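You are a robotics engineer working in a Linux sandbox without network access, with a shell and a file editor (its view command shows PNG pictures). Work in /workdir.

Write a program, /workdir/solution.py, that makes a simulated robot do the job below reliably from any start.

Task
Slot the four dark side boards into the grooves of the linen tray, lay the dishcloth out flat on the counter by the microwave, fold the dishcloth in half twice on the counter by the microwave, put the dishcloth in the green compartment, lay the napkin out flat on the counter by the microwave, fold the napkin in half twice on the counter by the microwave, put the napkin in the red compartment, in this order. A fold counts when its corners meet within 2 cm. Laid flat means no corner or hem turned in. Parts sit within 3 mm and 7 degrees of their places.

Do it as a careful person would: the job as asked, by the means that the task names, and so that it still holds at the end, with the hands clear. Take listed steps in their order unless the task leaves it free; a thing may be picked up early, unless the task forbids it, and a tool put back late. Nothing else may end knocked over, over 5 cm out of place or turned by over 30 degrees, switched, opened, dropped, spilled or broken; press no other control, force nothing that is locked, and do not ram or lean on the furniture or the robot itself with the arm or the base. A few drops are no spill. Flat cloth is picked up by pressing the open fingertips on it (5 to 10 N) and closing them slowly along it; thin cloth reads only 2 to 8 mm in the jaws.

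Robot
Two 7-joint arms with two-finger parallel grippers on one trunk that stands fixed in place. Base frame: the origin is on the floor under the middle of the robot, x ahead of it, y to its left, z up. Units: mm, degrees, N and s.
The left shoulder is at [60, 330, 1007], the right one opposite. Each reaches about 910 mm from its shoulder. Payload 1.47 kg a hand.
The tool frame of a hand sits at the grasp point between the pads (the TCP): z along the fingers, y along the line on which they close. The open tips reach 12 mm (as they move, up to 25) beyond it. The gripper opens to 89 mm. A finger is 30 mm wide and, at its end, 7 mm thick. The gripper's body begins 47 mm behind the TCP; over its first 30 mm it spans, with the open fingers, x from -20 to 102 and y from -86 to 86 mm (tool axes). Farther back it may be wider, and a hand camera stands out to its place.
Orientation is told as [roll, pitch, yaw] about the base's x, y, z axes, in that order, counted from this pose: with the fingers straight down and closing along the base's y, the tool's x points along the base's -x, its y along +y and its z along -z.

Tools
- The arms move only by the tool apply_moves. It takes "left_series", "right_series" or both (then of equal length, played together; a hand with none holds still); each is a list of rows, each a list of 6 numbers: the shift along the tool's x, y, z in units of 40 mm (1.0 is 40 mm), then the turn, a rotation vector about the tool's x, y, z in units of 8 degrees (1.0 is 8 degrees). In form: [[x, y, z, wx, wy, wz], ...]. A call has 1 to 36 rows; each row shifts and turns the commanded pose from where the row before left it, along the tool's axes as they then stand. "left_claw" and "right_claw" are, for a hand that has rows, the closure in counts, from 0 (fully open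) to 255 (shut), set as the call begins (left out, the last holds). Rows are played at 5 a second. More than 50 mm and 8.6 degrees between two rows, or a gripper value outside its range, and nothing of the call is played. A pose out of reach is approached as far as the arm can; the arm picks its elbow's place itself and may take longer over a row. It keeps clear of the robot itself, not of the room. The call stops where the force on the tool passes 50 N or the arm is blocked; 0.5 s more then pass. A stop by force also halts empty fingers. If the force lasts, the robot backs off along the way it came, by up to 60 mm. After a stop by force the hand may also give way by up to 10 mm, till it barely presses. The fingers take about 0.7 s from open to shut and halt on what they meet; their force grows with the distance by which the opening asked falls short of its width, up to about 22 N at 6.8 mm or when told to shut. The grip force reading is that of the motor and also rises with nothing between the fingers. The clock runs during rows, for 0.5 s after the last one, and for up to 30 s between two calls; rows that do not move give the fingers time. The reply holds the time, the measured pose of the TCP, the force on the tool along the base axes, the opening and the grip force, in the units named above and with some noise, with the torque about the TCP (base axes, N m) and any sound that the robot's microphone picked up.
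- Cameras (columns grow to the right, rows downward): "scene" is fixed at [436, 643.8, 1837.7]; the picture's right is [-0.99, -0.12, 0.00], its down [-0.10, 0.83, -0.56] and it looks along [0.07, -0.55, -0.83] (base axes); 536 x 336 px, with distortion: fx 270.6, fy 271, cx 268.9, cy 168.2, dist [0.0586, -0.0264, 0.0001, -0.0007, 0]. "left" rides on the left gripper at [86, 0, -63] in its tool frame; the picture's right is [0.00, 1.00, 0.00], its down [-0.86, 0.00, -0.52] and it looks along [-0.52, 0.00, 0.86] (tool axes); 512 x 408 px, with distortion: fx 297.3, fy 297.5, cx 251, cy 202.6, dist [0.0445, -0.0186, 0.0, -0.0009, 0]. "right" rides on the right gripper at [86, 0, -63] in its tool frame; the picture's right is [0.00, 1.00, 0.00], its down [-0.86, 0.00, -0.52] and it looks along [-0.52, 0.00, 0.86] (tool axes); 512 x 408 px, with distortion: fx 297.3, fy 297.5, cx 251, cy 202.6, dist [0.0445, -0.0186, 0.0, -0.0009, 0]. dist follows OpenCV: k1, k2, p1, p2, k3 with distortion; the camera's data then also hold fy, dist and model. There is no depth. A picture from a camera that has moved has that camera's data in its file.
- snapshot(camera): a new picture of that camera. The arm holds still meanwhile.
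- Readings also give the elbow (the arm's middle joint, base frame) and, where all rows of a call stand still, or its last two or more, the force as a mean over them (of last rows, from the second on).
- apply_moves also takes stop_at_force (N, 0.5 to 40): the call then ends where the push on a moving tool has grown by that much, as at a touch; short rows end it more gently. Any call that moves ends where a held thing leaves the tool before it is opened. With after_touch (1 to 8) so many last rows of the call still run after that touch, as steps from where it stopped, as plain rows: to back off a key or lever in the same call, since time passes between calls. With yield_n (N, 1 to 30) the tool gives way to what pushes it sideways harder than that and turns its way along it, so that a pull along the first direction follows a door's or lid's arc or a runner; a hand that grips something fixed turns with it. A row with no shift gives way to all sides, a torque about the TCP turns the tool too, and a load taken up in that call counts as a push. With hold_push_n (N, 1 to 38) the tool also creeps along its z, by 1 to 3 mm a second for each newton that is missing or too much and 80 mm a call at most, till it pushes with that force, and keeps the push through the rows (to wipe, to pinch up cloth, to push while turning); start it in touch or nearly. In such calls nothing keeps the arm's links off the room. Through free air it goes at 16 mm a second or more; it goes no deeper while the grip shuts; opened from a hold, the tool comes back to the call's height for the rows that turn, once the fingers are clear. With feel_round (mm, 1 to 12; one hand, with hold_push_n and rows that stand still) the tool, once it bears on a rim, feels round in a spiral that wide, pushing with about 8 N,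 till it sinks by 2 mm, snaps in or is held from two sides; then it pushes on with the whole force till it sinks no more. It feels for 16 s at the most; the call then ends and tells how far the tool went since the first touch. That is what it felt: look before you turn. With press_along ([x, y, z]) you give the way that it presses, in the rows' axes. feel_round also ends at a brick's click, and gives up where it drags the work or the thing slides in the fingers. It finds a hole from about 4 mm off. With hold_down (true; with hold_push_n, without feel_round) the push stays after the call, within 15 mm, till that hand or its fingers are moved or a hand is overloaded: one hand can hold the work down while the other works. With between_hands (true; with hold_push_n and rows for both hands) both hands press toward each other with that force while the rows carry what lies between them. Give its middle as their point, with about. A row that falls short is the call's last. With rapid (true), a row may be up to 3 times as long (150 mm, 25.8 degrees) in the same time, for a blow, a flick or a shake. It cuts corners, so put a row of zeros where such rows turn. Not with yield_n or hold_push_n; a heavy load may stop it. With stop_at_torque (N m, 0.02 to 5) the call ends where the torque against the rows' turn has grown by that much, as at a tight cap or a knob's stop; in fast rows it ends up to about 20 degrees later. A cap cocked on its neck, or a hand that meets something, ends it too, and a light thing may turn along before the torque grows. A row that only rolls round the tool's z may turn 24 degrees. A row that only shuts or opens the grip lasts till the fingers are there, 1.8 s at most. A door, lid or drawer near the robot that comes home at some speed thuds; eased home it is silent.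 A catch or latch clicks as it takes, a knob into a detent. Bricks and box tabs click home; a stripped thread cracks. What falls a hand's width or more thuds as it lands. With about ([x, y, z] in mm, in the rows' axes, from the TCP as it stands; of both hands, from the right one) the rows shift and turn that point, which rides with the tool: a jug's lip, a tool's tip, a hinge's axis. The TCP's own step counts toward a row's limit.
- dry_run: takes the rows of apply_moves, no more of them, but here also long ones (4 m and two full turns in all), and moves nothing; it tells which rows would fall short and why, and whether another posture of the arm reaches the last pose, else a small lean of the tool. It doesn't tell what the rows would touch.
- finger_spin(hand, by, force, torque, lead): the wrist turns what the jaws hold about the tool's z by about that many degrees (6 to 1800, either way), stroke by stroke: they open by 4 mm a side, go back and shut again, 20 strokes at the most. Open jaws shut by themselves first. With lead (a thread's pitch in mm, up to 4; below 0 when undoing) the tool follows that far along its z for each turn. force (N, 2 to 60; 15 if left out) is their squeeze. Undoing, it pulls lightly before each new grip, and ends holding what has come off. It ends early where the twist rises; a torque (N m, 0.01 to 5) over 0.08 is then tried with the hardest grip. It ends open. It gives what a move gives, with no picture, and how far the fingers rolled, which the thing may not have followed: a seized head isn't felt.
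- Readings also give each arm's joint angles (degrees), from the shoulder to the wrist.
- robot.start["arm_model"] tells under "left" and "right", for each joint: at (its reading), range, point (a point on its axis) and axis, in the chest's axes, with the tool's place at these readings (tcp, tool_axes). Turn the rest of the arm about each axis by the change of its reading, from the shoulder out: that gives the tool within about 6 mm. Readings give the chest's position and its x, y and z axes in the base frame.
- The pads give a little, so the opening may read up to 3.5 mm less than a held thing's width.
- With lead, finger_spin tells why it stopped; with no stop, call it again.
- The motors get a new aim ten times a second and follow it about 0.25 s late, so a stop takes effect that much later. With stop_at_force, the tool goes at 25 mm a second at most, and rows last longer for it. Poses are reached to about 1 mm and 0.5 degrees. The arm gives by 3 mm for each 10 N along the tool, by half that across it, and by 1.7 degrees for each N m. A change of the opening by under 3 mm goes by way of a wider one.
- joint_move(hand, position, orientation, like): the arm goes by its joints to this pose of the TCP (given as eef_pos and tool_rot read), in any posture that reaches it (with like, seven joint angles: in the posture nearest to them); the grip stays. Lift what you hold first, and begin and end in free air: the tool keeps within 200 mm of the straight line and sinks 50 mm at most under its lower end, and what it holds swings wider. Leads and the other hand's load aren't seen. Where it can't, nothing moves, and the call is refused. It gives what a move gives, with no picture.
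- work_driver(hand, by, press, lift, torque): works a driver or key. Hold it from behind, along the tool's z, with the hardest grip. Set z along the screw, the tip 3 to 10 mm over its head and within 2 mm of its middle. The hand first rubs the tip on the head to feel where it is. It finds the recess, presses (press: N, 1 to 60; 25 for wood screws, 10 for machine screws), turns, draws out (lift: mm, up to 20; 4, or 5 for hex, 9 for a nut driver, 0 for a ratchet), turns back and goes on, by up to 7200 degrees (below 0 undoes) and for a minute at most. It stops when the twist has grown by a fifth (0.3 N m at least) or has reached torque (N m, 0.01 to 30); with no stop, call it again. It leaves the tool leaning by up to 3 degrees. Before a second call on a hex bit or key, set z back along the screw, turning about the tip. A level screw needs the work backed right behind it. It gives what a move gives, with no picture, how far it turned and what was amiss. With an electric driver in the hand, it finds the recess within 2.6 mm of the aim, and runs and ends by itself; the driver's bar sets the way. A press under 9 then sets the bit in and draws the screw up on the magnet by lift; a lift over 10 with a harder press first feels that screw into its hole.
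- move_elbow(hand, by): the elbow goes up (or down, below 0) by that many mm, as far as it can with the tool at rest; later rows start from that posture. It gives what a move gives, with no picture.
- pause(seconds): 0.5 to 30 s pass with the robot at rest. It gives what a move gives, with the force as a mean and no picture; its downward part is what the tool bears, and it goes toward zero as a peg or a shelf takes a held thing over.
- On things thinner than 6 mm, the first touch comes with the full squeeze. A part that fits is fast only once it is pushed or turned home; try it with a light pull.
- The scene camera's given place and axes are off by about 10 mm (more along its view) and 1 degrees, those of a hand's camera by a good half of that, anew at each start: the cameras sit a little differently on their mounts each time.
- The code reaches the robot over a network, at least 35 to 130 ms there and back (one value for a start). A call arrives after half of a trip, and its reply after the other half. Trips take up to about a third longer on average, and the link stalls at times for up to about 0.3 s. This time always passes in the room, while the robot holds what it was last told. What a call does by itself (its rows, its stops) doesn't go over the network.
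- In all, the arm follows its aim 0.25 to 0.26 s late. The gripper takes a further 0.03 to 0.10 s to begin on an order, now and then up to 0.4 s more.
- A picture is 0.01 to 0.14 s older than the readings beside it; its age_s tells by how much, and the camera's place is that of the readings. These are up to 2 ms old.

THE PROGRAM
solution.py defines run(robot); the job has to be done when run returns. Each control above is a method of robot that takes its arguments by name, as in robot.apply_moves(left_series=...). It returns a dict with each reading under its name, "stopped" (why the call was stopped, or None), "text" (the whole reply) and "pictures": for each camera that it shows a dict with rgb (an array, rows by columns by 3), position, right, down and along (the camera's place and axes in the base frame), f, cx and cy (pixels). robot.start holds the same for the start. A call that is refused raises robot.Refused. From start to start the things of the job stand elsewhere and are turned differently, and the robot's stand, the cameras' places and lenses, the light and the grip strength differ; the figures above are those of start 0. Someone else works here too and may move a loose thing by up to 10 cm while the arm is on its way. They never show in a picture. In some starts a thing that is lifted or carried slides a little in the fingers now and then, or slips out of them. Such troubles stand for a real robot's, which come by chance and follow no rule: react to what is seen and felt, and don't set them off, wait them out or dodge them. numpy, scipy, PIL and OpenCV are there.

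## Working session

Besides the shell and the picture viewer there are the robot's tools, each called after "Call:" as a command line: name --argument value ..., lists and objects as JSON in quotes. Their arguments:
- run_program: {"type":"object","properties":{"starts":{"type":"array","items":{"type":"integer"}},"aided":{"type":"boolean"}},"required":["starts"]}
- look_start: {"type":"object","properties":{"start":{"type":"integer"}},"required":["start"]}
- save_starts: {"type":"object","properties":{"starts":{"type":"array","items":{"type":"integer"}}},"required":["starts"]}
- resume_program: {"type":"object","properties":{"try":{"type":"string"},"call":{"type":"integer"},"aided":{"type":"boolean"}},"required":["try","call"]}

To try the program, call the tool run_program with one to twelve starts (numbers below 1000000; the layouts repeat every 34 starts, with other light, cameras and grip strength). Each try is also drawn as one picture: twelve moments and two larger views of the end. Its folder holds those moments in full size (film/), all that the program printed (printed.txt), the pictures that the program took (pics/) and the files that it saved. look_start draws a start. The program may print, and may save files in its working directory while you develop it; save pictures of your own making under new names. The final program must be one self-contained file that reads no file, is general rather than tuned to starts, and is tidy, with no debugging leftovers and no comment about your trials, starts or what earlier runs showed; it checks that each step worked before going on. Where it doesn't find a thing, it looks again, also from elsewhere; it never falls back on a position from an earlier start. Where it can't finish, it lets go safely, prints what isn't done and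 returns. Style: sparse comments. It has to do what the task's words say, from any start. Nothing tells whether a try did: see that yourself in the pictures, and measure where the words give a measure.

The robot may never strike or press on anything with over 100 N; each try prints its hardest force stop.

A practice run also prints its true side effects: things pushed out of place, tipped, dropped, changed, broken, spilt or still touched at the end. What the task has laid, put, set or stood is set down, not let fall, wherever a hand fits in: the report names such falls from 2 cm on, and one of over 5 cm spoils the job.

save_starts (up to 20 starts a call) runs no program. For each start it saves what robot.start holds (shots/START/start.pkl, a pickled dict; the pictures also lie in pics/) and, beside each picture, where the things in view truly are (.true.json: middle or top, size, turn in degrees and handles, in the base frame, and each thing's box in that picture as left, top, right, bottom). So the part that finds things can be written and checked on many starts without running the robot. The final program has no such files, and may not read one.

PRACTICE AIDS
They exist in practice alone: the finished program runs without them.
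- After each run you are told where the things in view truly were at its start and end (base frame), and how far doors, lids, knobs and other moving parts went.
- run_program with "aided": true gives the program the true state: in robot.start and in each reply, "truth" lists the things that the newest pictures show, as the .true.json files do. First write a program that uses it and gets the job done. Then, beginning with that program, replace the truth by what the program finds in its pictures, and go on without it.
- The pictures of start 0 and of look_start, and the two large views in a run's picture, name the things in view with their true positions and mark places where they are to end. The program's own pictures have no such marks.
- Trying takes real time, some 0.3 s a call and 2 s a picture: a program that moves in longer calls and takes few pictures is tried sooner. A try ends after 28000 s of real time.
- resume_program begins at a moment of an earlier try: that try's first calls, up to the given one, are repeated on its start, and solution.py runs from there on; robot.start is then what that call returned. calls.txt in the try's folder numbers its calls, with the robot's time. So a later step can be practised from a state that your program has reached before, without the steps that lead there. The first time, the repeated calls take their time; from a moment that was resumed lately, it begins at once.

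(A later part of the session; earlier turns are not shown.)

```bash
cd /workdir && cat parts/c_boardsee.py parts/e_counter.py parts/f_survey.py parts/g_boards.py
```

```text
def level_grid(centre, yaw, along, across):
    """Level places, rows running along the heading yaw and columns to its left."""
    return centre + along[:, None, None] * heading(yaw) + across[None, :, None] * heading(yaw + 90)


def dark_wood(view):
    red, blue = view.tints()
    return (red > 0.25) & (red < 0.72) & (red + 0.55 * blue > 0.11) & (blue < -0.08)


def standing_boards(views, centre, z):
    """Top edges of boards: narrow brown stripes that all the views put at the same place at height z."""
    span = np.arange(-260.0, 260.0)
    tops = [(view, view.rgb[..., 0] * dark_wood(view).astype(np.float32)) for view in views]
    shade = np.min([view.sample(top, level_grid(centre, 0, span, span), z) for view, top in tops], axis=0)
    hits = []
    for yaw in np.arange(-90, 90, 1.0):
        taps = (level_grid(-span[0], yaw, span, span)[..., ::-1]).astype(np.float32)
        turned = cv2.blur(cv2.remap(shade, taps, None, cv2.INTER_LINEAR), (3, 1))
        flank = np.maximum(np.roll(turned, 6, 1), np.roll(turned, -6, 1))
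        score = cv2.blur(np.clip((turned - flank) / (0.4 * turned + 12), 0, 1), (5, int(BOARD_LENGTH) - 1))
        peaks = np.argwhere((score > 0.45) & (score == cv2.dilate(score, np.ones((61, 15)))))
        hits += [(score[i, j], centre + span[i] * heading(yaw) + span[j] * heading(yaw + 90), yaw) for i, j in peaks]
    boards = []
    for score, middle, yaw in sorted(hits, key=lambda hit: -hit[0]):
        apart = (abs((middle - other) @ heading(turn + 90)) > 10 or np.linalg.norm(middle - other) > 120 for other, turn in boards)
        if score > 0.75 * max(hit[0] for hit in hits) and all(apart):
            boards.append((middle, yaw))
            log("  board", float(score), middle, yaw)  #D
    return boards


def board_close_up(view, middle, yaw, z):
    """Refine a top edge's middle from the half that lies under the camera; None if it isn't there."""
    across, light = np.arange(-12, 12.1, 0.25), np.log(view.rgb.astype(np.float32) + 20)
    half = int(BOARD_THICK / 2 / 0.25)
    stations, offsets = np.array([35.0, 53.0, 71.0]), []
    brown = dark_wood(view).astype(np.float32)
    for station in stations:
        grid = level_grid(middle, yaw, station + np.arange(-9, 9, 0.5), across)
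        slope = ndimage.gaussian_filter1d(view.sample(light, grid, z).mean(0), 1.5, axis=0, order=1)
        edge = np.sqrt(np.linalg.norm(slope, axis=1))
        share = ndimage.uniform_filter1d(view.sample(brown, grid, z).mean(0), 2 * half - 6)
        offsets.append(across[np.argmax(np.roll(edge, half) * np.roll(edge, -half) * share * (np.abs(across) < 9))])
    middle = middle + np.median(offsets) * heading(yaw + 90)
    spine = view.sample(brown, level_grid(middle, yaw, np.arange(30.0, 65.0), np.zeros(1)), z)
    if np.diff(np.sort(offsets)).min() > 1 or spine.mean() < 0.8:
        return None
    along = np.arange(-30, 25, 0.25)
    strip = view.sample(light, level_grid(middle, yaw, BOARD_LENGTH / 2 + along, np.arange(-1.5, 1.6, 0.5)), z)
    strip = ndimage.gaussian_filter1d(strip.mean(1), 1.5, axis=0)
    tint = strip[:, [0, 2]] - strip[:, [1]]
    beyond = np.linalg.norm(tint - np.median(tint[:40], axis=0), axis=1) > 0.13
    change = np.argmax(ndimage.binary_opening(beyond, np.ones(4)))
    if change < 20:
        return None
    edge = np.linalg.norm(np.gradient(strip, axis=0), axis=1)
    return middle + along[change - 8 + np.argmax(edge[change - 8:change + 3])] * heading(yaw)


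def counter_edge(view, z, origin, yaw, depths, stations):
    """A point and the inward bearing of the straight edge where the light counter begins, going toward yaw."""
    light = np.log(view.rgb.astype(np.float32).mean(2) + 10)
    cloth = np.maximum(cloth_dye(view, "green"), cloth_dye(view, "red")) > 0
    light[cv2.dilate(cv2.erode(cloth.astype(np.uint8), disc(1)), disc(6)) > 0] = np.nan
    edges = []
    for turn in yaw + np.arange(-15.0, 15.1):
        strip = view.sample(light, level_grid(origin, turn, depths, stations), z, np.nan)
        step = np.nan_to_num(np.tanh(2 * (strip[4:] - strip[:-4]))).mean(1)
        edges.append((step.max(), origin + depths[step.argmax() + 2] * heading(turn), turn))
    strength, point, turn = max(edges, key=lambda edge: edge[0])
    log("  edge", float(strength), point, turn)  #D
    return (point, turn) if strength > 0.2 else None


class Workplace:
    """The arms, and what has been measured of the tray and the counter."""

    def __init__(self, robot):
        self.arms = Arms(robot)
        self.tray = None
        self.counter = None
        self.table = None
        self.left_edge = None

    def rest_pose(self, hand):
        shoulder = self.arms.shoulder[hand]
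        return pose(shoulder[:2] + [400, 60 * SIDE[hand]], shoulder[2] + 170, 180 * SIDE[hand])

    def survey(self):
        """Find the tray, and calibrate each hand's camera on its marks."""
        arms = self.arms
        for camera in ("scene", "left", "right"):
            marks = locate_marks(View(arms.robot.start["pictures"][camera]))
            if marks is not None:
                self.tray = Tray.from_marks(marks)
        arms.move({hand: self.rest_pose(hand) for hand in HANDS})
        if self.tray is None:
            self.tray = Tray.from_marks(self.search_tray("right"))
        self.calibrate("left")
        floor = self.tray.z
        arms.move({"left": self.rest_pose("left")})
        self.calibrate("right")
        self.counter = (floor + self.tray.z) / 2 - TRAY_FLOOR

    def search_tray(self, hand):
        arms = self.arms
        for x, y in itertools.product((450, 520), (180, 300, 60)):
            place = arms.shoulder[hand] + [x, -y * SIDE[hand], 260]
            arms.move({hand: arms.reaching(hand, pose(place, place[2], 180 * SIDE[hand], (20, 0)))})
            marks = locate_marks(arms.look(hand))
            if marks is not None:
                return marks
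        raise Failure("the linen tray was not found")

    def calibrate(self, hand):
        arms = self.arms
        stations = [(400, 180, 30, 0.0, -0.2), (330, 100, 15, 0.0, 0.05), (330, 150, 10, 0.3, -0.2),
                    (200, 180, 25, 0.0, -0.05), (320, 200, 0, -0.3, -0.25), (330, 255, 15, 0.0, 0.05)]
        for _ in range(3):
            sightings = []
            for distance, yaw, lean, right, down in stations:
                middle = np.r_[self.tray.xy, self.tray.z]
                lean = lean * arms.outward(hand, middle)
                arms.move({hand: arms.viewpoint(hand, middle, distance, yaw * SIDE[hand], lean, right, down)}, rest=1)
                sightings += self.tray.sightings(arms.look(hand))
            if len(sightings) >= 8:
                tray, mount, misfit = fit_tray(sightings, self.tray, np.zeros(6), True)
                log("calib", hand, len(sightings), tray.xy, tray.z, tray.yaw, mount, misfit)  #D
                if misfit < 0.5:
                    self.tray, arms.mount[hand], arms.cast[hand] = tray, mount, colour_cast(sightings)
                    log("  cast", *arms.cast[hand])  #D
                    return
            self.tray = Tray.from_marks(self.search_tray(hand))
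        raise Failure("the %s camera could not be calibrated" % hand)

    def relocate_tray(self, hand, bare_marks=2):
        arms, tray = self.arms, self.tray
        for shift in (0, 0, 40, -40):
            target = np.r_[tray.place(0, shift), tray.z]
            above = arms.viewpoint(hand, target, 260, 180 * SIDE[hand] + tray.yaw, 20 * heading(tray.yaw))
            arms.move({hand: above}, step=45, turn=14, rest=1)
            sightings = tray.sightings(arms.look(hand))
            if len(sightings) >= bare_marks:
                self.tray = fit_tray(sightings, tray, arms.mount[hand], False)[0]
                log("tray", self.tray.xy, self.tray.yaw)  #D
                return
            tray = Tray.from_marks(self.search_tray(hand))
            tray.z = self.tray.z
        raise Failure("the linen tray was lost")

    def overlook(self, xy):
        """A picture of the counter around xy, with the right hand out of the way."""
        above = self.arms.viewpoint("left", np.r_[xy, self.counter], 470, 180, (22, 0))
        self.arms.move({"left": above, "right": self.rest_pose("right")}, grip=OPEN, rest=1)
        for hand in HANDS:
            self.arms.untwist(hand)
        return self.arms.look("left")

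    def find_table(self):
        """The frame of the free counter: on its front edge, midway between the tray and its left edge."""
        tray = self.tray
        for x, y in ((80, 420), (0, 500), (-40, 350)):
            view = self.overlook(tray.place(x, y))
            front = counter_edge(view, self.counter, tray.place(0, y), tray.yaw,
                                 np.arange(-300.0, -20), np.arange(-150.0, 150, 2))
            side = front and counter_edge(view, self.counter, front[0], front[1] - 90,
                                          np.arange(y - 800.0, y - 500), np.arange(60.0, 260, 2))
            if side:
                left = heading(front[1] + 90)
                self.left_edge = ((side[0] - tray.xy) @ left - TRAY_HALF[1]) / 2 + 9
                self.table = Frame(*(side[0] - self.left_edge * left), self.counter, front[1])
                return self.table
        raise Failure("the counter's edges were not found")

    def inland(self, xy):
        """How far a place is from the counter's nearest edge."""
        x, y = self.table.local(xy)
        return min(x, self.left_edge - y)

    def tray_offset(self, view):
        """How far the marks in this picture lie from where they are expected; None if unseen."""
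        gaps = []
        for _, colour, outline in self.tray.sightings(view):
            rim = view.on_level(outline, self.tray.z) - self.tray.mark(colour)
            gaps.append(np.linalg.lstsq(np.c_[2 * rim, np.ones(len(rim))], (rim ** 2).sum(1), rcond=None)[0][:2])
        return np.mean(gaps, axis=0) if gaps else None


class Joiner:
    """Moves the side boards from the rack into the tray's grooves with the right hand."""

    HAND = "right"
    LEAN, DIP, CARRY, GAPE, TOUCH = 20.0, 2.5, 72.0, 26.0, 27.7
    GRASP = np.array([6.0, 4.0])

    def __init__(self, place):
        self.place, self.arms = place, place.arms
        self.top = place.counter + BOARD_TOP
        self.depth = TRAY_FLOOR + BOARD_HEIGHT - BOARD_TOP
        self.grasp = self.GRASP.copy()
        self.waiting, self.disturbed, self.source = [], False, None

    def holding(self, middle, yaw, rise=0.0, dip=0.0):
        """The hand's pose with the held board's top edge at middle, raised, and dipped at its near end."""
        ahead = self.grasp[0] - np.radians(dip) * (BOARD_HEIGHT + self.grasp[1])
        return pose(middle + ahead * heading(yaw), self.top + self.grasp[1] + rise, yaw - 180,
                    (self.LEAN + dip) * heading(yaw))

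    def has_board(self):
        return 2 < self.arms.width(self.HAND) < 8

    def find_boards(self):
        arms, tray = self.arms, self.place.tray
        for spot in ((0, -290), (90, -330), (0, -420), (140, -150)):
            centre, views = tray.place(*spot), []
            for lean in (-10, 10):
                above = arms.viewpoint(self.HAND, np.r_[centre, self.top], 310, -180, (25, lean))
                arms.move({self.HAND: above}, grip=OPEN, rest=1)
                views.append(arms.look(self.HAND))
            boards = [(middle, yaw) for middle, yaw in standing_boards(views, centre, self.top)
                      if (np.abs(tray.local(middle)) > TRAY_HALF + 20).any()]
            if boards:
                return sorted(boards, key=lambda board: np.linalg.norm(board[0] - tray.xy))
        raise Failure("no standing side board was found")

    def fetch(self):
        arms, hand = self.arms, self.HAND
        for attempt in range(8):
            self.grasp = self.GRASP.copy()
            self.waiting = self.waiting or self.find_boards()
            middle, yaw = self.waiting.pop(attempt // 2 % len(self.waiting))
            ahead = middle + 15 * heading(yaw)
            arms.move({hand: [self.holding(ahead, yaw, self.CARRY), self.holding(ahead, yaw, 36)]},
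                      step=[80, 30], grip=self.GAPE, rest=1)
            rough = middle  #D
            middle = board_close_up(arms.look(hand), middle, yaw, self.top)
            log("closeup", None if middle is None else middle - rough)  #D
            if middle is not None and self.pick(middle, yaw):
                self.source = middle, yaw
                return
            arms.move({hand: shifted(arms.aim[hand], z=60)}, step=30, grip=self.GAPE)
            self.waiting = []
        raise Failure("a side board could not be picked up")

    def pick(self, middle, yaw, rise=0.0):
        arms, hand = self.arms, self.HAND
        self.grasp = self.GRASP.copy()
        arms.move({hand: [self.holding(middle, yaw, rise + 29), self.holding(middle, yaw, rise)]}, step=5, stop_at_force=5)
        if arms.measured(hand)[2] < self.top + rise + 14:
            arms.grip([hand], 0)
            now = arms.measured(hand)
            self.grasp = np.array([(now[:2] - middle) @ heading(yaw), now[2] - self.top - rise])
            arms.move({hand: [shifted(arms.aim[hand], z=z) for z in (16, self.CARRY)]}, step=[6, 30])
        self.disturbed |= not self.has_board()
        return self.has_board()

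    def line_up(self, groove):
        """Measure the groove and the held board in one picture, with the board's end clear of the tray."""
        arms, hand = self.arms, self.HAND
        for attempt in range(4):
            tray = self.place.tray
            middle, yaw = tray.place(*groove[:2]), tray.yaw + groove[2]
            beyond = tray.place(groove[0] + 30, groove[1])
            arms.move({hand: self.holding(beyond, yaw, self.CARRY)}, step=45, turn=14, rest=1)
            if not self.has_board():
                raise Mishap("the board slipped out")
            view = arms.look(hand)
            offset = self.place.tray_offset(view)
            if attempt > 1 and (offset is None or np.linalg.norm(offset) < 6):
                offset = np.zeros(2) if offset is None else np.clip(offset, -1.4, 1.4)
            if offset is not None and np.linalg.norm(offset) < 2:
                now = arms.measured(hand)
                held = board_close_up(view, now[:2] - self.grasp[0] * heading(yaw), yaw, now[2] - self.grasp[1])
                log("offset", offset, "grasp", self.grasp, "inhand", None if held is None else np.array([heading(yaw), heading(yaw + 90)]) @ (now[:2] - held))  #D
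                if held is not None:
                    self.grasp[0] = (now[:2] - held) @ heading(yaw)
                    offset += np.clip((now[:2] - held) @ heading(yaw + 90), -1, 1) * heading(yaw + 90)
                return middle + offset, yaw
            log("NOTE offset", offset)  #D
            self.place.relocate_tray(hand)
        raise Failure("the linen tray keeps moving")

    def regrip(self, groove):
        """Stand the board on the tray's floor, aslant over its groove, and take a fresh hold of it."""
        arms, hand = self.arms, self.HAND
        middle, yaw = self.line_up(groove)
        yaw += 2.5 * np.sign(groove[1])
        self.grasp[1] = self.GRASP[1]
        standing = self.holding(middle, yaw, self.depth)
        arms.move({hand: shifted(standing, z=55)})
        arms.move({hand: standing}, step=5, stop_at_force=3)
        arms.grip([hand], 10)
        arms.move({hand: standing}, step=3, stop_at_force=8)
        arms.grip([hand], 0)
        self.grasp[1] += arms.measured(hand)[2] - standing[2]
        say(arms, hand, "regripped")  #D
        arms.move({hand: shifted(standing, z=self.CARRY - self.depth)}, step=20)

    def slot(self, middle, yaw):
        """Dip the near corner into the groove, slide it to the groove's end, and lower the rest."""
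        arms, hand = self.arms, self.HAND
        drop = np.radians(self.DIP) * (BOARD_LENGTH / 2 + self.grasp[0])

        def dipped(along, aside, corner_height):
            return self.holding(middle + along * heading(yaw) + aside * heading(yaw + 90), yaw,
                                self.depth + drop + corner_height, self.DIP)

        arms.move({hand: dipped(3, 0, 22)}, step=25)
        for aside in (0, 0.8, -0.8, 1.6, -1.6):
            corner = middle + (3 - BOARD_LENGTH / 2) * heading(yaw) + aside * heading(yaw + 90)
            arms.sync([hand])
            if arms.move({hand: [dipped(3, aside, 6), dipped(3, aside, 2)]}, step=[5, 4], stop_at_force=3):
                raise Mishap("the board has slid in the fingers")
            arms.settle(hand, dipped(3, aside, 2), np.r_[corner, self.place.tray.z + 2], 0.45)
            arms.aim[hand] = dipped(3, aside, 2 + arms.measured(hand)[2] - dipped(3, aside, 2)[2])
            arms.move({hand: dipped(3, aside, -4.5)}, step=2, stop_at_force=2.5)
            say(arms, hand, "corner %s" % (arms.measured(hand) - dipped(3, 0, 0)).round(1))  #D
            if arms.measured(hand)[2] < dipped(3, aside, -1.4)[2]:
                break
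        else:
            raise Mishap("the groove was not felt")
        for along in (-1.5, -3):
            arms.move({hand: dipped(along, aside, -4.5)}, step=2)
            say(arms, hand, "slid %s" % (arms.measured(hand) - dipped(0, 0, 0)).round(1))  #D
            level = self.holding(middle + (along + 1) * heading(yaw) + aside * heading(yaw + 90), yaw)
            arms.move({hand: [dipped(along, aside, -9.3), shifted(level, z=1.5), shifted(level, z=-3)]},
                      step=2, turn=1, stop_at_force=6)
            say(arms, hand, "down %s" % (arms.measured(hand) - level).round(1))  #D
            if arms.measured(hand)[2] < level[2] + 4:
                break
        if not self.has_board():
            raise Mishap("the board slipped out")

    def press_home(self, middle, yaw):
        """Let go, and press on the top edge to feel that the board is home; else pick it up again."""
        arms, hand = self.arms, self.HAND
        arms.grip([hand], 18)
        home = pose(middle, self.top + self.TOUCH, yaw - 180, self.LEAN * heading(yaw))
        over = shifted(home, z=14)
        arms.move({hand: [shifted(arms.aim[hand], z=34), over]}, step=20)
        arms.move({hand: [over, over, shifted(home, z=-8)]}, step=3, grip=0, stop_at_force=4)
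        proud = arms.measured(hand)[2] - home[2]
        say(arms, hand, "pressed %.1f" % proud)  #D
        arms.move({hand: shifted(over, z=14)})
        if proud > 2.2:
            arms.grip([hand], self.GAPE)
            self.pick(middle, yaw, proud)
        if not -3 < proud <= 2.2:
            raise Mishap("the board is not home")

    def fit(self, groove):
        for attempt in range(6):
            try:
                if not self.has_board():
                    self.fetch()
                if attempt or self.disturbed:
                    self.regrip(groove)
                middle, yaw = self.line_up(groove)
                self.slot(middle, yaw)
                return self.press_home(middle, yaw)
            except Mishap as mishap:
                log("MISHAP", mishap)  #D
                self.disturbed |= not self.has_board()
                clear = self.arms.measured(self.HAND)
                clear[2] = self.top + self.CARRY + 10
                self.arms.move({self.HAND: clear}, step=20)
        raise Failure("a side board would not go into its groove")

    def recover(self):
        """Put a board that is still held back where it stood."""
        arms, hand = self.arms, self.HAND
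        if self.source and self.has_board():
            arms.move({hand: self.holding(*self.source, self.CARRY)}, step=45, turn=14)
            arms.move({hand: self.holding(*self.source)}, step=5, stop_at_force=4)
        arms.grip([hand], self.GAPE)
        arms.move({hand: shifted(arms.aim[hand], z=80)}, step=30)

    def work(self):
        for groove in GROOVES:
            self.fit(groove)
            self.place.relocate_tray(self.HAND)
```

```bash
cd /workdir && cat dev/dbg.py dev/t_all.py dev/flats.py dev/story.py; ls runs | tail -14
```

```text
import time as _time, pickle as _pickle
_T0=_time.time(); _S={'tiles':[],'calls':0}
def log(*a):
    with open('log.txt','a') as f: f.write(' '.join(str(np.round(x,1).tolist()) if isinstance(x,np.ndarray) else (f'{x:.2f}' if isinstance(x,float) else str(x)) for x in a)+'\n')
def say(a,h,tag=''):
    l=a.reading
    log(tag,h[0],'t',l['clock'],'rt',round(_time.time()-_T0),a.measured(h),'F',l[h+'_force'],'w',l[h+'_grip_width'],l[h+'_gripper_force'],'q',[round(x) for x in l[h+'_joint angles']])
def which(robot):
    p=robot.start['pictures']['scene']['position'][0]
    T={0:436,1:427.6,2:1085.6,4:776.3,6:1123.1,9:685.9,16:1131.3,21:944.0,24:1114.7,26:1128.9,27:476.8,31:317.7}
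    return min(T,key=lambda k:abs(T[k]-p))
def run(robot):
    import traceback
    try: trial(robot)
    except Exception: log(traceback.format_exc()[-600:])
def dbg_look(a,cam):
    r=a.robot.snapshot(camera=cam); v=View(r['pictures'][cam],a.mount[cam],a.cast[cam]); _S['view']=v; _S['truth']=r.get('truth',[]); _S['t']=r.get('clock',a.reading['clock'])
    return v
def true_cloth(colour):
    for t in _S['truth']:
        if t['name']==('dishcloth' if colour=='green' else 'napkin'): return t
def gaps(t):
    c=np.array(t['own_corners']); d=np.linalg.norm(c[:,None]-c,axis=2)
    if d.max()<90: return 'GAP4 %d'%d.max()
    s=np.sort(d[np.triu_indices(4,1)])
    return 'GAP2 %d %d'%(s[0],s[1]) if s[1]<70 and s[2]>200 else ''
def tile(c,outs,marks=(),grid=None,z=2):
    g=(c.grid if grid is None else grid)[::-1,::-1]; v=_S['view']; im=v.sample(v.rgb,g,c.place.counter+z).copy()
    e0=g[1,0]-g[0,0]; e1=g[0,1]-g[0,0]
    px=lambda p:(int(round((p[:2]-g[0,0])@e1/(e1@e1))),int(round((p[:2]-g[0,0])@e0/(e0@e0))))
    for q in outs:
        for k in q.corners[:5]:
            if k.score>0.03: cv2.line(im,px(k.xy),px(k.xy+20*k.inward),(0,255,255),2); cv2.putText(im,'%d'%(100*k.score),px(k.xy-14*k.inward),0,0.6,(0,0,255),2)
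    t=true_cloth(c.colour)
    for k in (t['own_corners'] if t else []): cv2.circle(im,px(np.array(k)),4,(255,255,0),-1)
    for m in marks: cv2.drawMarker(im,px(np.array(m)),(255,0,255),0,14,2)
    _S['tiles'].append(im); _S['px']=px; flush()
def flush(): cv2.imwrite('tile%02d.jpg'%len(_S['tiles']),_S['tiles'][-1][...,::-1])
def note(c,o):
    _S['colour']=c.colour; _S['c']=c
    t=true_cloth(c.colour); tile(c,[o]); keep(c,'see',o.points)
    log('see#%d'%len(_S['tiles']),'t',_S['t'],round(o.area),*((np.array(t['own_corners']).astype(int).tolist(),t['lies_open'],int(t['top_z']),gaps(t)) if t else ()))
def did(name,worth,details):
    log('  do',name,float(worth),[getattr(d,'xy',np.array(d)).round().tolist() for d in details])
    im=_S['tiles'][-1]
    cv2.putText(im,name+' '+' '.join(str(int(d)) for d in details if np.isscalar(d)),(5,25),0,0.9,(255,0,255),2)
    for d in details:
        if hasattr(d,'xy'): cv2.circle(im,_S['px'](d.xy),14,(255,0,255),2)
    flush()
def mid(c,h,p,gap):
    t=true_cloth(c.colour)
    log('  mid',h[0],p.round(),np.round(gap),[[int(x) for x in k] for k in t['own_corners'] if np.linalg.norm(k[:2]-p)<60] if t else '')
def final(c):
    w=c.place; a=w.arms; T=w.tray
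    tile(c,[],grid=level_grid(T.mark(c.colour),T.yaw,np.arange(-150,150,.5),np.arange(-125,125,.5)),z=20); t=true_cloth(c.colour); keep(c,'final')
    if t: log('final#%d'%len(_S['tiles']),'t',_S['t'],(np.array(t['centre'][:2])-T.mark(c.colour)).round(),np.array(t['own_corners']).astype(int).tolist(),t['lies_open'],int(t['top_z']),gaps(t))
def peek(c,tag):
    if not _S.get('peek'): return
    c.arms.look('left'); t=true_cloth(c.colour); log(' ',tag,t and np.array(t['own_corners']).astype(int).tolist(),[(c.arms.width(h),c.arms.force(h).round().tolist()) for h in HANDS])
def keep(c,kind,extra=None):
    v=_S['view']; _S['kept']=_S.get('kept',0)+1
    _pickle.dump(dict(kind=kind,tile=len(_S['tiles']),colour=c.colour,folds=c.folds,picture=v.picture,mount=c.arms.mount['left'],tray=vars(c.table),truth=true_cloth(c.colour),extra=extra,aim=c.arms.aim),open('k%03d.pkl'%_S['kept'],'wb'))
def judge(c,o):
    t=true_cloth(c.colour); k=np.array(t['own_corners']); d=np.linalg.norm(k[:,None]-k,axis=2); s=np.sort(d[np.triu_indices(4,1)])
    if c.folds or len(c.areas)>=_S.get('most',8): return True
    return t['lies_open']>=0.95 and s[0]>268 and max(o.depth(p) for p in k)<5 and k[:,2].max()<925
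def lifted(c,behind):
    t=true_cloth(c.colour); keep(c,'lift',behind); log('  lifted',behind,t and np.array(t['own_corners']).astype(int).tolist(),[c.arms.width(h) for h in HANDS])
def watch(f,tag):
    a=f.arms
    if tag not in('shut','laid','lifted','slid') and not _S.get('watch'): return
    v=a.look('left'); _S['w']=_S.get('w',0)+1; im=v.rgb[...,::-1].copy(); cv2.putText(im,tag,(5,45),0,0.8,(255,0,255),2); cv2.imwrite('w%02d.jpg'%_S['w'],im)
    t=true_cloth(_S['colour']); log('  w',tag,t and np.array(t['own_corners']).astype(int).tolist(),[a.width(h) for h in HANDS],[a.force(h).round().astype(int).tolist() for h in HANDS],[round(float(np.linalg.norm(a.measured(h)-a.aim[h]))) for h in HANDS]); keep(_S['c'],tag)
def trial(robot):
    w=Workplace(robot); a=w.arms; w.survey()
    _pickle.dump((a.mount,vars(w.tray)),open('cal.pkl','wb')); j=Joiner(w)
    try: j.work()
    except Failure as f: log('FAIL boards',f); j.recover()
    say(a,'right','BOARDS')
    for colour in ('green','red'):
        c=Linen(w,colour); see=c.see
        def see2():
            if a.reading['clock']>760: raise Failure('time')
            return see()
        c.see=see2; c.work(); final(c)
import sys; sys.path.insert(0,'/workdir/dev'); from colour import *
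S.log=lambda *a:0
rows=[]
for d in sorted(glob.glob('/workdir/runs/0*_start*')):
    if d[14:17]<'051' or not os.path.exists(d+'/log.txt'): continue
    L=open(d+'/log.txt').read().split('\n'); I=[i for i,l in enumerate(L) if l.startswith('see#')]
    want={int(L[a].split()[0][4:]) for a,b in zip(I,I[1:]+[len(L)]) if any(x.startswith('  ends') for x in L[a:b])}
    for f in sorted(glob.glob(d+'/k*.pkl')):
        k=pickle.load(open(f,'rb'))
        if k['kind']!='see' or k['tile'] not in want or not k['truth']: continue
        T=k['tray']; G=S.level_grid(T['xy'],T['yaw'],np.arange(-75.,545),np.arange(-255.,285))
        v=S.View(k['picture'],k['mount']); g=S.level_grid(np.array(k['truth']['centre'][:2]),0,np.arange(-90.,90),np.arange(-90.,90)); r,b=[v.sample(x,g,912) for x in v.tints()]
        o=S.cloth_outlines(v,k['colour'],G,T['z']+2)[0]; c=np.array(k['truth']['own_corners']); t=o.tips()
        rows.append((k['colour'],round(np.sqrt(o.area),1),int(np.linalg.norm(t-np.roll(t,1,0),axis=1).min()),int(np.linalg.norm(t[:2]-t[2:],axis=1).min()/2**.5),'| true side',int(np.linalg.norm(c-np.roll(c,1,0),axis=1).min()),'in',int(np.linalg.norm(c[:,None,:2]-t,axis=2).min(1).max()),k['truth']['lies_open'],int(k['truth']['top_z']),d[14:].replace('start',''),round(float(np.median(r)),2)))
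for col in('green','red'):
    R=sorted(r for r in rows if r[0]==col); print(len(R),np.percentile([r[1] for r in R],(10,25,50,75,100)),np.percentile([r[2] for r in R],(10,25,50,75,100)),np.percentile([r[3] for r in R],(10,25,50,75,100)))
    for i,r in enumerate(R):
        if i<12 or r[7]>11: print(*r[1:])
import sys,glob,re
# story.py run [starts]
for d in sorted(glob.glob(f'/workdir/runs/{sys.argv[1]}_start*'),key=lambda d:int(d.split('start')[-1])):
    s=d.split('start')[-1]
    if len(sys.argv)>2 and s not in sys.argv[2].split(','): continue
    o=[]
    for l in open(d+'/log.txt'):
        w=l.split()
        if not w: continue
        if l.startswith(('see#','final#')):
            m=re.search(r'\]\] ([0-9.]+) \d+ ?(GAP.*)?',l); o.append(('#' if l[0]=='s' else 'FINAL#')+w[0].split('#')[1]+':'+((m.group(2) or m.group(1)[2:]).replace('GAP','G').replace(' ','/') if m else ''))
        elif w[0]=='do': o.append(w[1][0].upper()+('h' if w[1]=='shake_out' else ''))
        elif w[0] in('MISHAP','FAIL','NOTE'): o.append('['+l.strip()[len(w[0])+1:][:46]+']')
        elif w[0]=='STOP': o.append('[STOP]')
        elif w[0]=='SHORT': o.append('[short '+l.split('] ')[1][0]+']')
        elif w[0]=='taut': o[-1]+=w[1][:3]
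        elif w[0]=='close': o.append('c'+w[1])
        elif 'Failure:' in l or 'Error' in l or 'Refused' in l: o.append('['+l.strip().split('Failure: ')[-1][:70]+']')
    print(s+':',' '.join(o))
063_start67
063_start7
064_start102
064_start105
064_start107
064_start111
064_start114
064_start116
064_start118
064_start122
064_start123
064_start129
064_start132
064_start135
```

```bash
cd /workdir && cat dev/colour.py && cat dev/plan.py && cat dev/mock.py | head -80
```

```text
import sys,glob,json,re,ast,os,numpy as np,cv2,pickle
sys.path.insert(0,'/workdir/dev'); import sol as S; from lib import load
OFF={**{k:(50,50) for k in(3,7,8,12,20,23,25)},**{k:(-50,50) for k in(5,15,30)},14:(-50,-50),33:(0,100)}
B=pickle.load(open('/tmp/B.pkl','rb'))
def cases():
    seen={}
    for d in sorted(glob.glob('/workdir/runs/0*_start*')):
        s=d.split('start')[-1]
        if not s.isdigit() or not os.path.exists(d+'/log.txt') or d[14:17]<'020': continue
        L=open(d+'/log.txt').read()
        m=re.search(r'calib right \d+ (\[.*?\]) (\S+) (\S+) (\[.*?\])',L)
        P=sorted(glob.glob(d+'/pics/*right.png'))
        if m and ('  board' in L or 'FAIL boards' in L) and len(P)>9 and L.count('calib right')==1:
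            mt=np.array(ast.literal_eval(m.group(4))); seen[int(s)]=(d,mt,P)
    for n,(d,mt,P) in sorted(seen.items()):
        yield n,d,np.array(OFF.get(n%34,(0,0)))+[505.,-145],[S.View(load(p),mt) for p in P[:30]],B[n%34]
def med(v,g,z):
    r,b=v.tints(); return np.array([np.median(v.sample(x,g,z)) for x in(r,b,v.rgb[...,1].astype(np.float32))])
if __name__=='__main__':
  for n,d,T,V,bs in cases():
    v=V[7]; f=lambda a:'%5.2f %5.2f %3d'%tuple(a)
    top=np.median([med(v,S.level_grid(np.array(b['centre'][:2]),b['yaw'],np.arange(-80.,80),np.array([-.5,0,.5])),969) for b in bs],0)
    fl=med(v,S.level_grid(T+[0,-150],0,np.arange(-70.,70),np.arange(-15.,15)),926)
    ct=med(v,S.level_grid(T+[-130,-250],0,np.arange(-8.,8),np.arange(-150.,150)),910)
    gm=med(v,S.level_grid(T+[-3,-97],0,np.arange(-12.,12),np.arange(-12.,12)),926)
    rb=med(v,S.level_grid(T+[138,-150],0,np.arange(-4.,4),np.arange(-30.,30)),920)
    r,b=v.tints(); 
    print('%3d top'%n,f(top),'| floor',f(fl),'| counter',f(ct),'| gmark',f(gm),'| redboard',f(rb),'| all %.2f %.2f'%(np.median(r),np.median(b)),'| m %.2f'%(top[0]+.55*top[1]))
import sys,glob,pickle,numpy as np,re
sys.path.insert(0,'/workdir/dev'); import mock; from mock import *
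def state(run,s,tile):
    for f in sorted(glob.glob(f'/workdir/runs/{run}_start{s}/k*.pkl')):
        k=pickle.load(open(f,'rb'))
        if k['kind']=='see' and k['tile']==tile: return k
if __name__=='__main__':
  for a in sys.argv[1:]:
    if '/' in a: run,a=a.split('/')
    s,ts=a.split('#')
    for t in ts.split(','):
        k=state(run,s,int(t)); T=k['tray']; R,w=setup(T['xy']-[360,270]); c=Linen(w,k['colour'])
        o=cloth_outlines(View(k['picture'],k['mount']),k['colour'],c.grid,T['z']+2)[0]; c.areas=[o.area/290**2]
        lean=lambda q:int(np.linalg.norm(c.fingers.tcp('right',pose(q.xy,0,-180))[4:]))
        print(s,t,round(c.areas[0],2),*[(round(float(x),2),f.__name__,*[(q.xy-T['xy']).astype(int).tolist() if hasattr(q,'xy') else int(q) for q in det],*([lean(det[1])] if f==c.spread else [])) for x,f,det in sorted(c.options(o),key=lambda q:-q[0])[:4]])
import sys,os,pickle,glob; sys.path.insert(0,'/workdir/dev'); os.makedirs('/tmp/mock',exist_ok=True); os.chdir('/tmp/mock'); os.system('rm -f /tmp/mock/*')
import sol; from sol import *
from lib import load
class Robot:
    class Refused(Exception): pass
    def __init__(s):
        s.start=pickle.load(open('/workdir/shots/3/start.pkl','rb')); s.r=dict(s.start); s.t=0; s.arms=None
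        s.P={h:np.array(s.start[h+'_eef_pos']) for h in HANDS}; s.R={h:Rotation.from_euler('xyz',s.start[h+'_tool_rot'],degrees=True).as_matrix()@FINGERS_DOWN for h in HANDS}; s.yaw={}
    def apply_moves(s,**k):
        r=dict(s.r); a=s.arms
        for h in HANDS:
            s.yaw.setdefault(h,a.aim[h][3]); worst=0
            for row in k.get(h+'_series',[]):
                row=np.array(row); m=3 if k.get('rapid') else 1
                assert np.linalg.norm(row[:3])*40<=50*m+.01 and np.linalg.norm(row[3:])*8<=8.6*m+.01,row
                s.P[h]=s.P[h]+s.R[h]@row[:3]*40; s.R[h]=s.R[h]@Rotation.from_rotvec(row[3:]*8,degrees=True).as_matrix()
                p=pose_of(s.P[h],s.R[h],s.yaw[h]); s.yaw[h]=p[3]; w=SIDE[h]*(p[3]-bearing(a.outward(h,p)))
                if (a.span(h,p)>ARM_SPAN+8 or abs(w-180)>175) and not worst: print('  reach',h,p.round(),round(a.span(h,p)),round(w)); worst=1
                r[h+'_joint angles']=[0]*6+[w-180]
            if h+'_claw' in k: r[h+'_grip_width']=max(3,OPEN*(1-k[h+'_claw']/255))
            r[h+'_eef_pos']=s.P[h].tolist(); r[h+'_tool_rot']=Rotation.from_matrix(s.R[h]@FINGERS_DOWN).as_euler('xyz',degrees=True).tolist()
            r[h+'_force']=[0,0,max(0,936-s.P[h][2])*1.3]
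        s.t+=0.5+0.2*max(len(k.get(h+'_series',[])) for h in HANDS); r['clock']=s.t; r['stopped']=None; s.r=r; return r
    def joint_move(s,**k): return s.r
    def snapshot(s,camera): return dict(pictures={camera:s.pic},truth=[])
def setup(off=(50,50)):
    R=Robot(); w=Workplace(R); R.arms=w.arms; w.tray=Tray(505+off[0],-145+off[1],926,0); w.counter=910; w.table=Frame(*w.tray.place(-145,415),910,0); w.left_edge=230; w.find_table=lambda: w.table; w.arms.move({h:w.rest_pose(h) for h in HANDS}); return R,w
def rect(c,yaw,a,b):
    k=[c+x*a/2*heading(yaw)+y*b/2*heading(yaw+90) for x,y in((-1,-1),(1,-1),(1,1),(-1,1))]
    return Outline(np.concatenate([np.linspace(k[i-1],k[i],int(np.linalg.norm(k[i]-k[i-1])),endpoint=False) for i in range(4)]),True,np.zeros((0,2)))
if __name__=='__main__':
  for off in ((0,0),(50,50),(0,100),(-50,-50),(-50,50)):
    R,w=setup(off); sol.cloth_dye0=sol.cloth_dye; c=Linen(w,'green'); T=w.tray; print(off)
    R.pic=load(sorted(glob.glob('/workdir/runs/033_start3/pics/*left.png'))[-1]); c.see()
    o=rect(c.middle,0,284,284)
    c.areas=[1]
    for worth,act,det in c.options(o):
        if worth>0.3:
            ok=act(*det); print(' ',act.__name__,[(d.xy-T.xy).round().tolist() for d in det[:2]],ok,w.arms.aim['right'].round() if ok else ''); c.see()
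    c.drag(o.corners[0],1,1)
    _co=sol.cloth_outlines; sol.cloth_outlines=lambda *a:[rect(T.mark('green'),0,240,140)]; print('  stowed',c.stowed()); sol.cloth_outlines=_co; c.stowed=lambda:True
    F=w.table; seq=iter([o,o,o,rect(F.place(128,-78),0,286,144),rect(F.place(128,-78),0,286,144),rect(F.place(112,-78),3,144,144),rect(F.place(47,-78),3,144,144),o])
    c.see=lambda: next(seq); c.outlines=lambda h,k:[]; w.relocate_tray=lambda *a:0; c.shake_out(o.corners[0]); sol.judge=lambda c,o:True; c.work(); c.recover()
  os.system('grep -E "MISHAP|SHORT" log.txt | cut -c1-100 | head')
```

```bash
cd /workdir && python3 dev/story.py 064
```

```text
102: #1:26 D #2:59 S [flips -1 1]291 #3:86 I I I I #4:97 I I #5:99 #6:G2/8/13 #7:G2/7/7 [0] #9:G4/11 [0] [in 0.95 79] FINAL#10:G4/13 #11:20 D #12:28 D #13:39 S295 #14:95 I I I #15:76 S293 #16:96 I I #17:98 I I #18:98 #19:G2/7/12 #20:G2/5/13 [0] #22:G4/18 [0] [in 0.94 80] FINAL#23:G4/22
105: #1:26 D #2:59 S D #3:70 S250 #4:89 I I #5:93 I I #6:96 #7:G2/10/15 #8:G2/8/9 [0] #10:G4/9 [0] [in 0.94 80] FINAL#11:G4/14 #12:20 D [the pinch came up empty] #13:21 D [the pinch came up empty] #14:22 D #15:24 D #16:23 Sh [STOP] [stopped in row 4 (left hand): the held thing l] #17:23 Sh #18:28 D #19:30 S233 #20:31 D #21:38 D #22:39 D #23:36 S [STOP] [stopped in row 3 (right hand): the held thing ] #24:38 S304 #25:31 Sh #26:27 D [time]
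107: [boards no standing side board was found] #1:26 D #2:70 S297 #3:96 I I #4:99 I I #5:00 #6:G2/7/9 #7:G2/5/8 [0] #9:G4/9 [0] [in 0.96 75] FINAL#10:G4/9 #11:20 D #12:27 D #13:30 S292 #14:94 I I #15:97 I I #16:97 #17:G2/8/9 #18:G2/9/10 [0] #20:G4/14 [0] [in 0.94 87] FINAL#21:G4/18
111: #1:26 D #2:59 S [flips -1 1]288 #3:89 I I #4:94 I I #5:96 S306 #6:99 I I #7:00 I I #8:00 #9:G2/8/10 #10:G2/4/5 [0] #12:G4/9 [0] [in 0.96 76] FINAL#13:G4/9 #14:20 D #15:27 S307 #16:96 I I #17:98 I I #18:98 #19:G2/4/6 #20:G2/1/4 [0] #22:G4/6 [0] [in 0.95 85] FINAL#23:G4/9
114: #1:26 D #2:59 S S [short r] [STOP] [short r] [STOP] [short r] [the pinch came up empty] [short r] [short r] [STOP] [short l] [short r] [STOP] #3:60 S [short l] [short r] [STOP] [the left hand fell short] [short r] [short r] [STOP] #4:60 S310 #5:62 S310 #6:57 Sh #7:31 D #8:33 S244 #9:66 S271 #10:80 S300 #11:97 I [STOP] I #12:00 I I #13:98 #14:G2/6/7 #15:G2/1/7 [0] #17:G4/16 [0] [in 0.95 79] FINAL#18:G4/16 #19:20 D [the pinch came up empty] #20:20 D [the pinch came up empty] #21:22 D #22:29 S311 #23:94 I I #24:98 I I [time]
116: #1:26 D #2:59 S296 #3:86 I I #4:87 I I #5:87 S230 #6:86 I I I [STOP] [short r] #7:89 I I I #8:90 I #9:90 S301 #10:99 I I #11:00 I I #12:00 #13:G2/2/12 #14:G2/2/7 [0] #16:G4/8 [0] [in 0.96 83] FINAL#17:G4/9 #18:20 D #19:27 D #20:31 S289 #21:93 I I #22:96 I I #23:97 #24:G2/4/6 [time]
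118: #1:26 D #2:59 S289 #3:80 S221 #4:83 S294 #5:00 I I #6:00 I I #7:00 #8:G2/9/10 #9:G2/4/8 [STOP] [stopped in row 1 (right hand): the held thing ] #10:G2/6/7 #11:G2/3/7 [0] #13:G4/9 [0] [in 0.96 86] FINAL#14:G4/8 #15:20 D #16:29 S287 #17:93 I [STOP] I #18:97 I I #19:97 #20:G2/4/6 #21:G2/2/6 [0] #23:G4/11 [0] [in 0.95 82] FINAL#24:G4/15
122: #1:26 D #2:70 S D #3:78 S310 #4:99 I I #5:99 I I [STOP] #6:00 #7:G2/5/10 #8:G2/3/6 [0] #10:G4/7 [0] [in 0.95 75] FINAL#11:G4/7 #12:20 D [the pinch came up empty] #13:21 D #14:28 S322 #15:97 I I I #16:98 I I #17:98 #18:G2/8/11 #19:G2/5/8 [0] #21:G4/13 [0] [in 0.91 79] FINAL#22:G4/17
123: #1:26 D #2:64 S294 #3:94 I I #4:96 I I #5:96 #6:G2/9/14 #7:G2/6/11 [0] #9:G4/13 [0] [in 0.95 78] FINAL#10:G4/15 #11:20 D #12:28 S306 #13:96 I I #14:98 I I #15:98 #16:G2/3/6 #17:G2/2/3 [0] #19:G4/9 [0] [in 0.95 83] FINAL#20:G4/12
129: [offset None] #1:26 D #2:59 S [flips -1 1]276 #3:74 S254 #4:84 S217 #5:73 S300 #6:97 I I #7:99 I I #8:99 #9:G2/10/10 #10:G2/5/8 [24] #12:G4/15 [1003] [a layer was missed] #13:G4/20 #14:G4/15 [0] [in 0.94 81] FINAL#15:G4/14 #16:20 D #17:28 S221 #18:72 S293 #19:97 I I I #20:98 I I #21:99 [time]
132: #1:26 D #2:69 D #3:78 S302 #4:97 I I #5:99 I I #6:00 #7:G2/5/10 #8:G2/3/3 [0] #10:G4/9 [0] [in 0.94 78] FINAL#11:G4/15 #12:20 D #13:28 S271 #14:92 I I #15:97 I I #16:97 #17:G2/6/8 #18:G2/3/5 [0] #20:G4/9 [0] [in 0.95 84] FINAL#21:G4/11
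135: #1:26 D #2:71 S302 #3:97 I I #4:00 I I #5:00 #6:G2/7/12 #7:G2/6/8 [0] #9:G4/16 [0] [in 0.93 83] FINAL#10:G4/19 #11:20 D #12:28 S201 #13:74 S313 #14:97 I I #15:98 I I #16:98 #17:G2/8/13 #18:G2/2/11 [0] #20:G4/8 [0] [in 0.95 82] FINAL#21:G4/9
```

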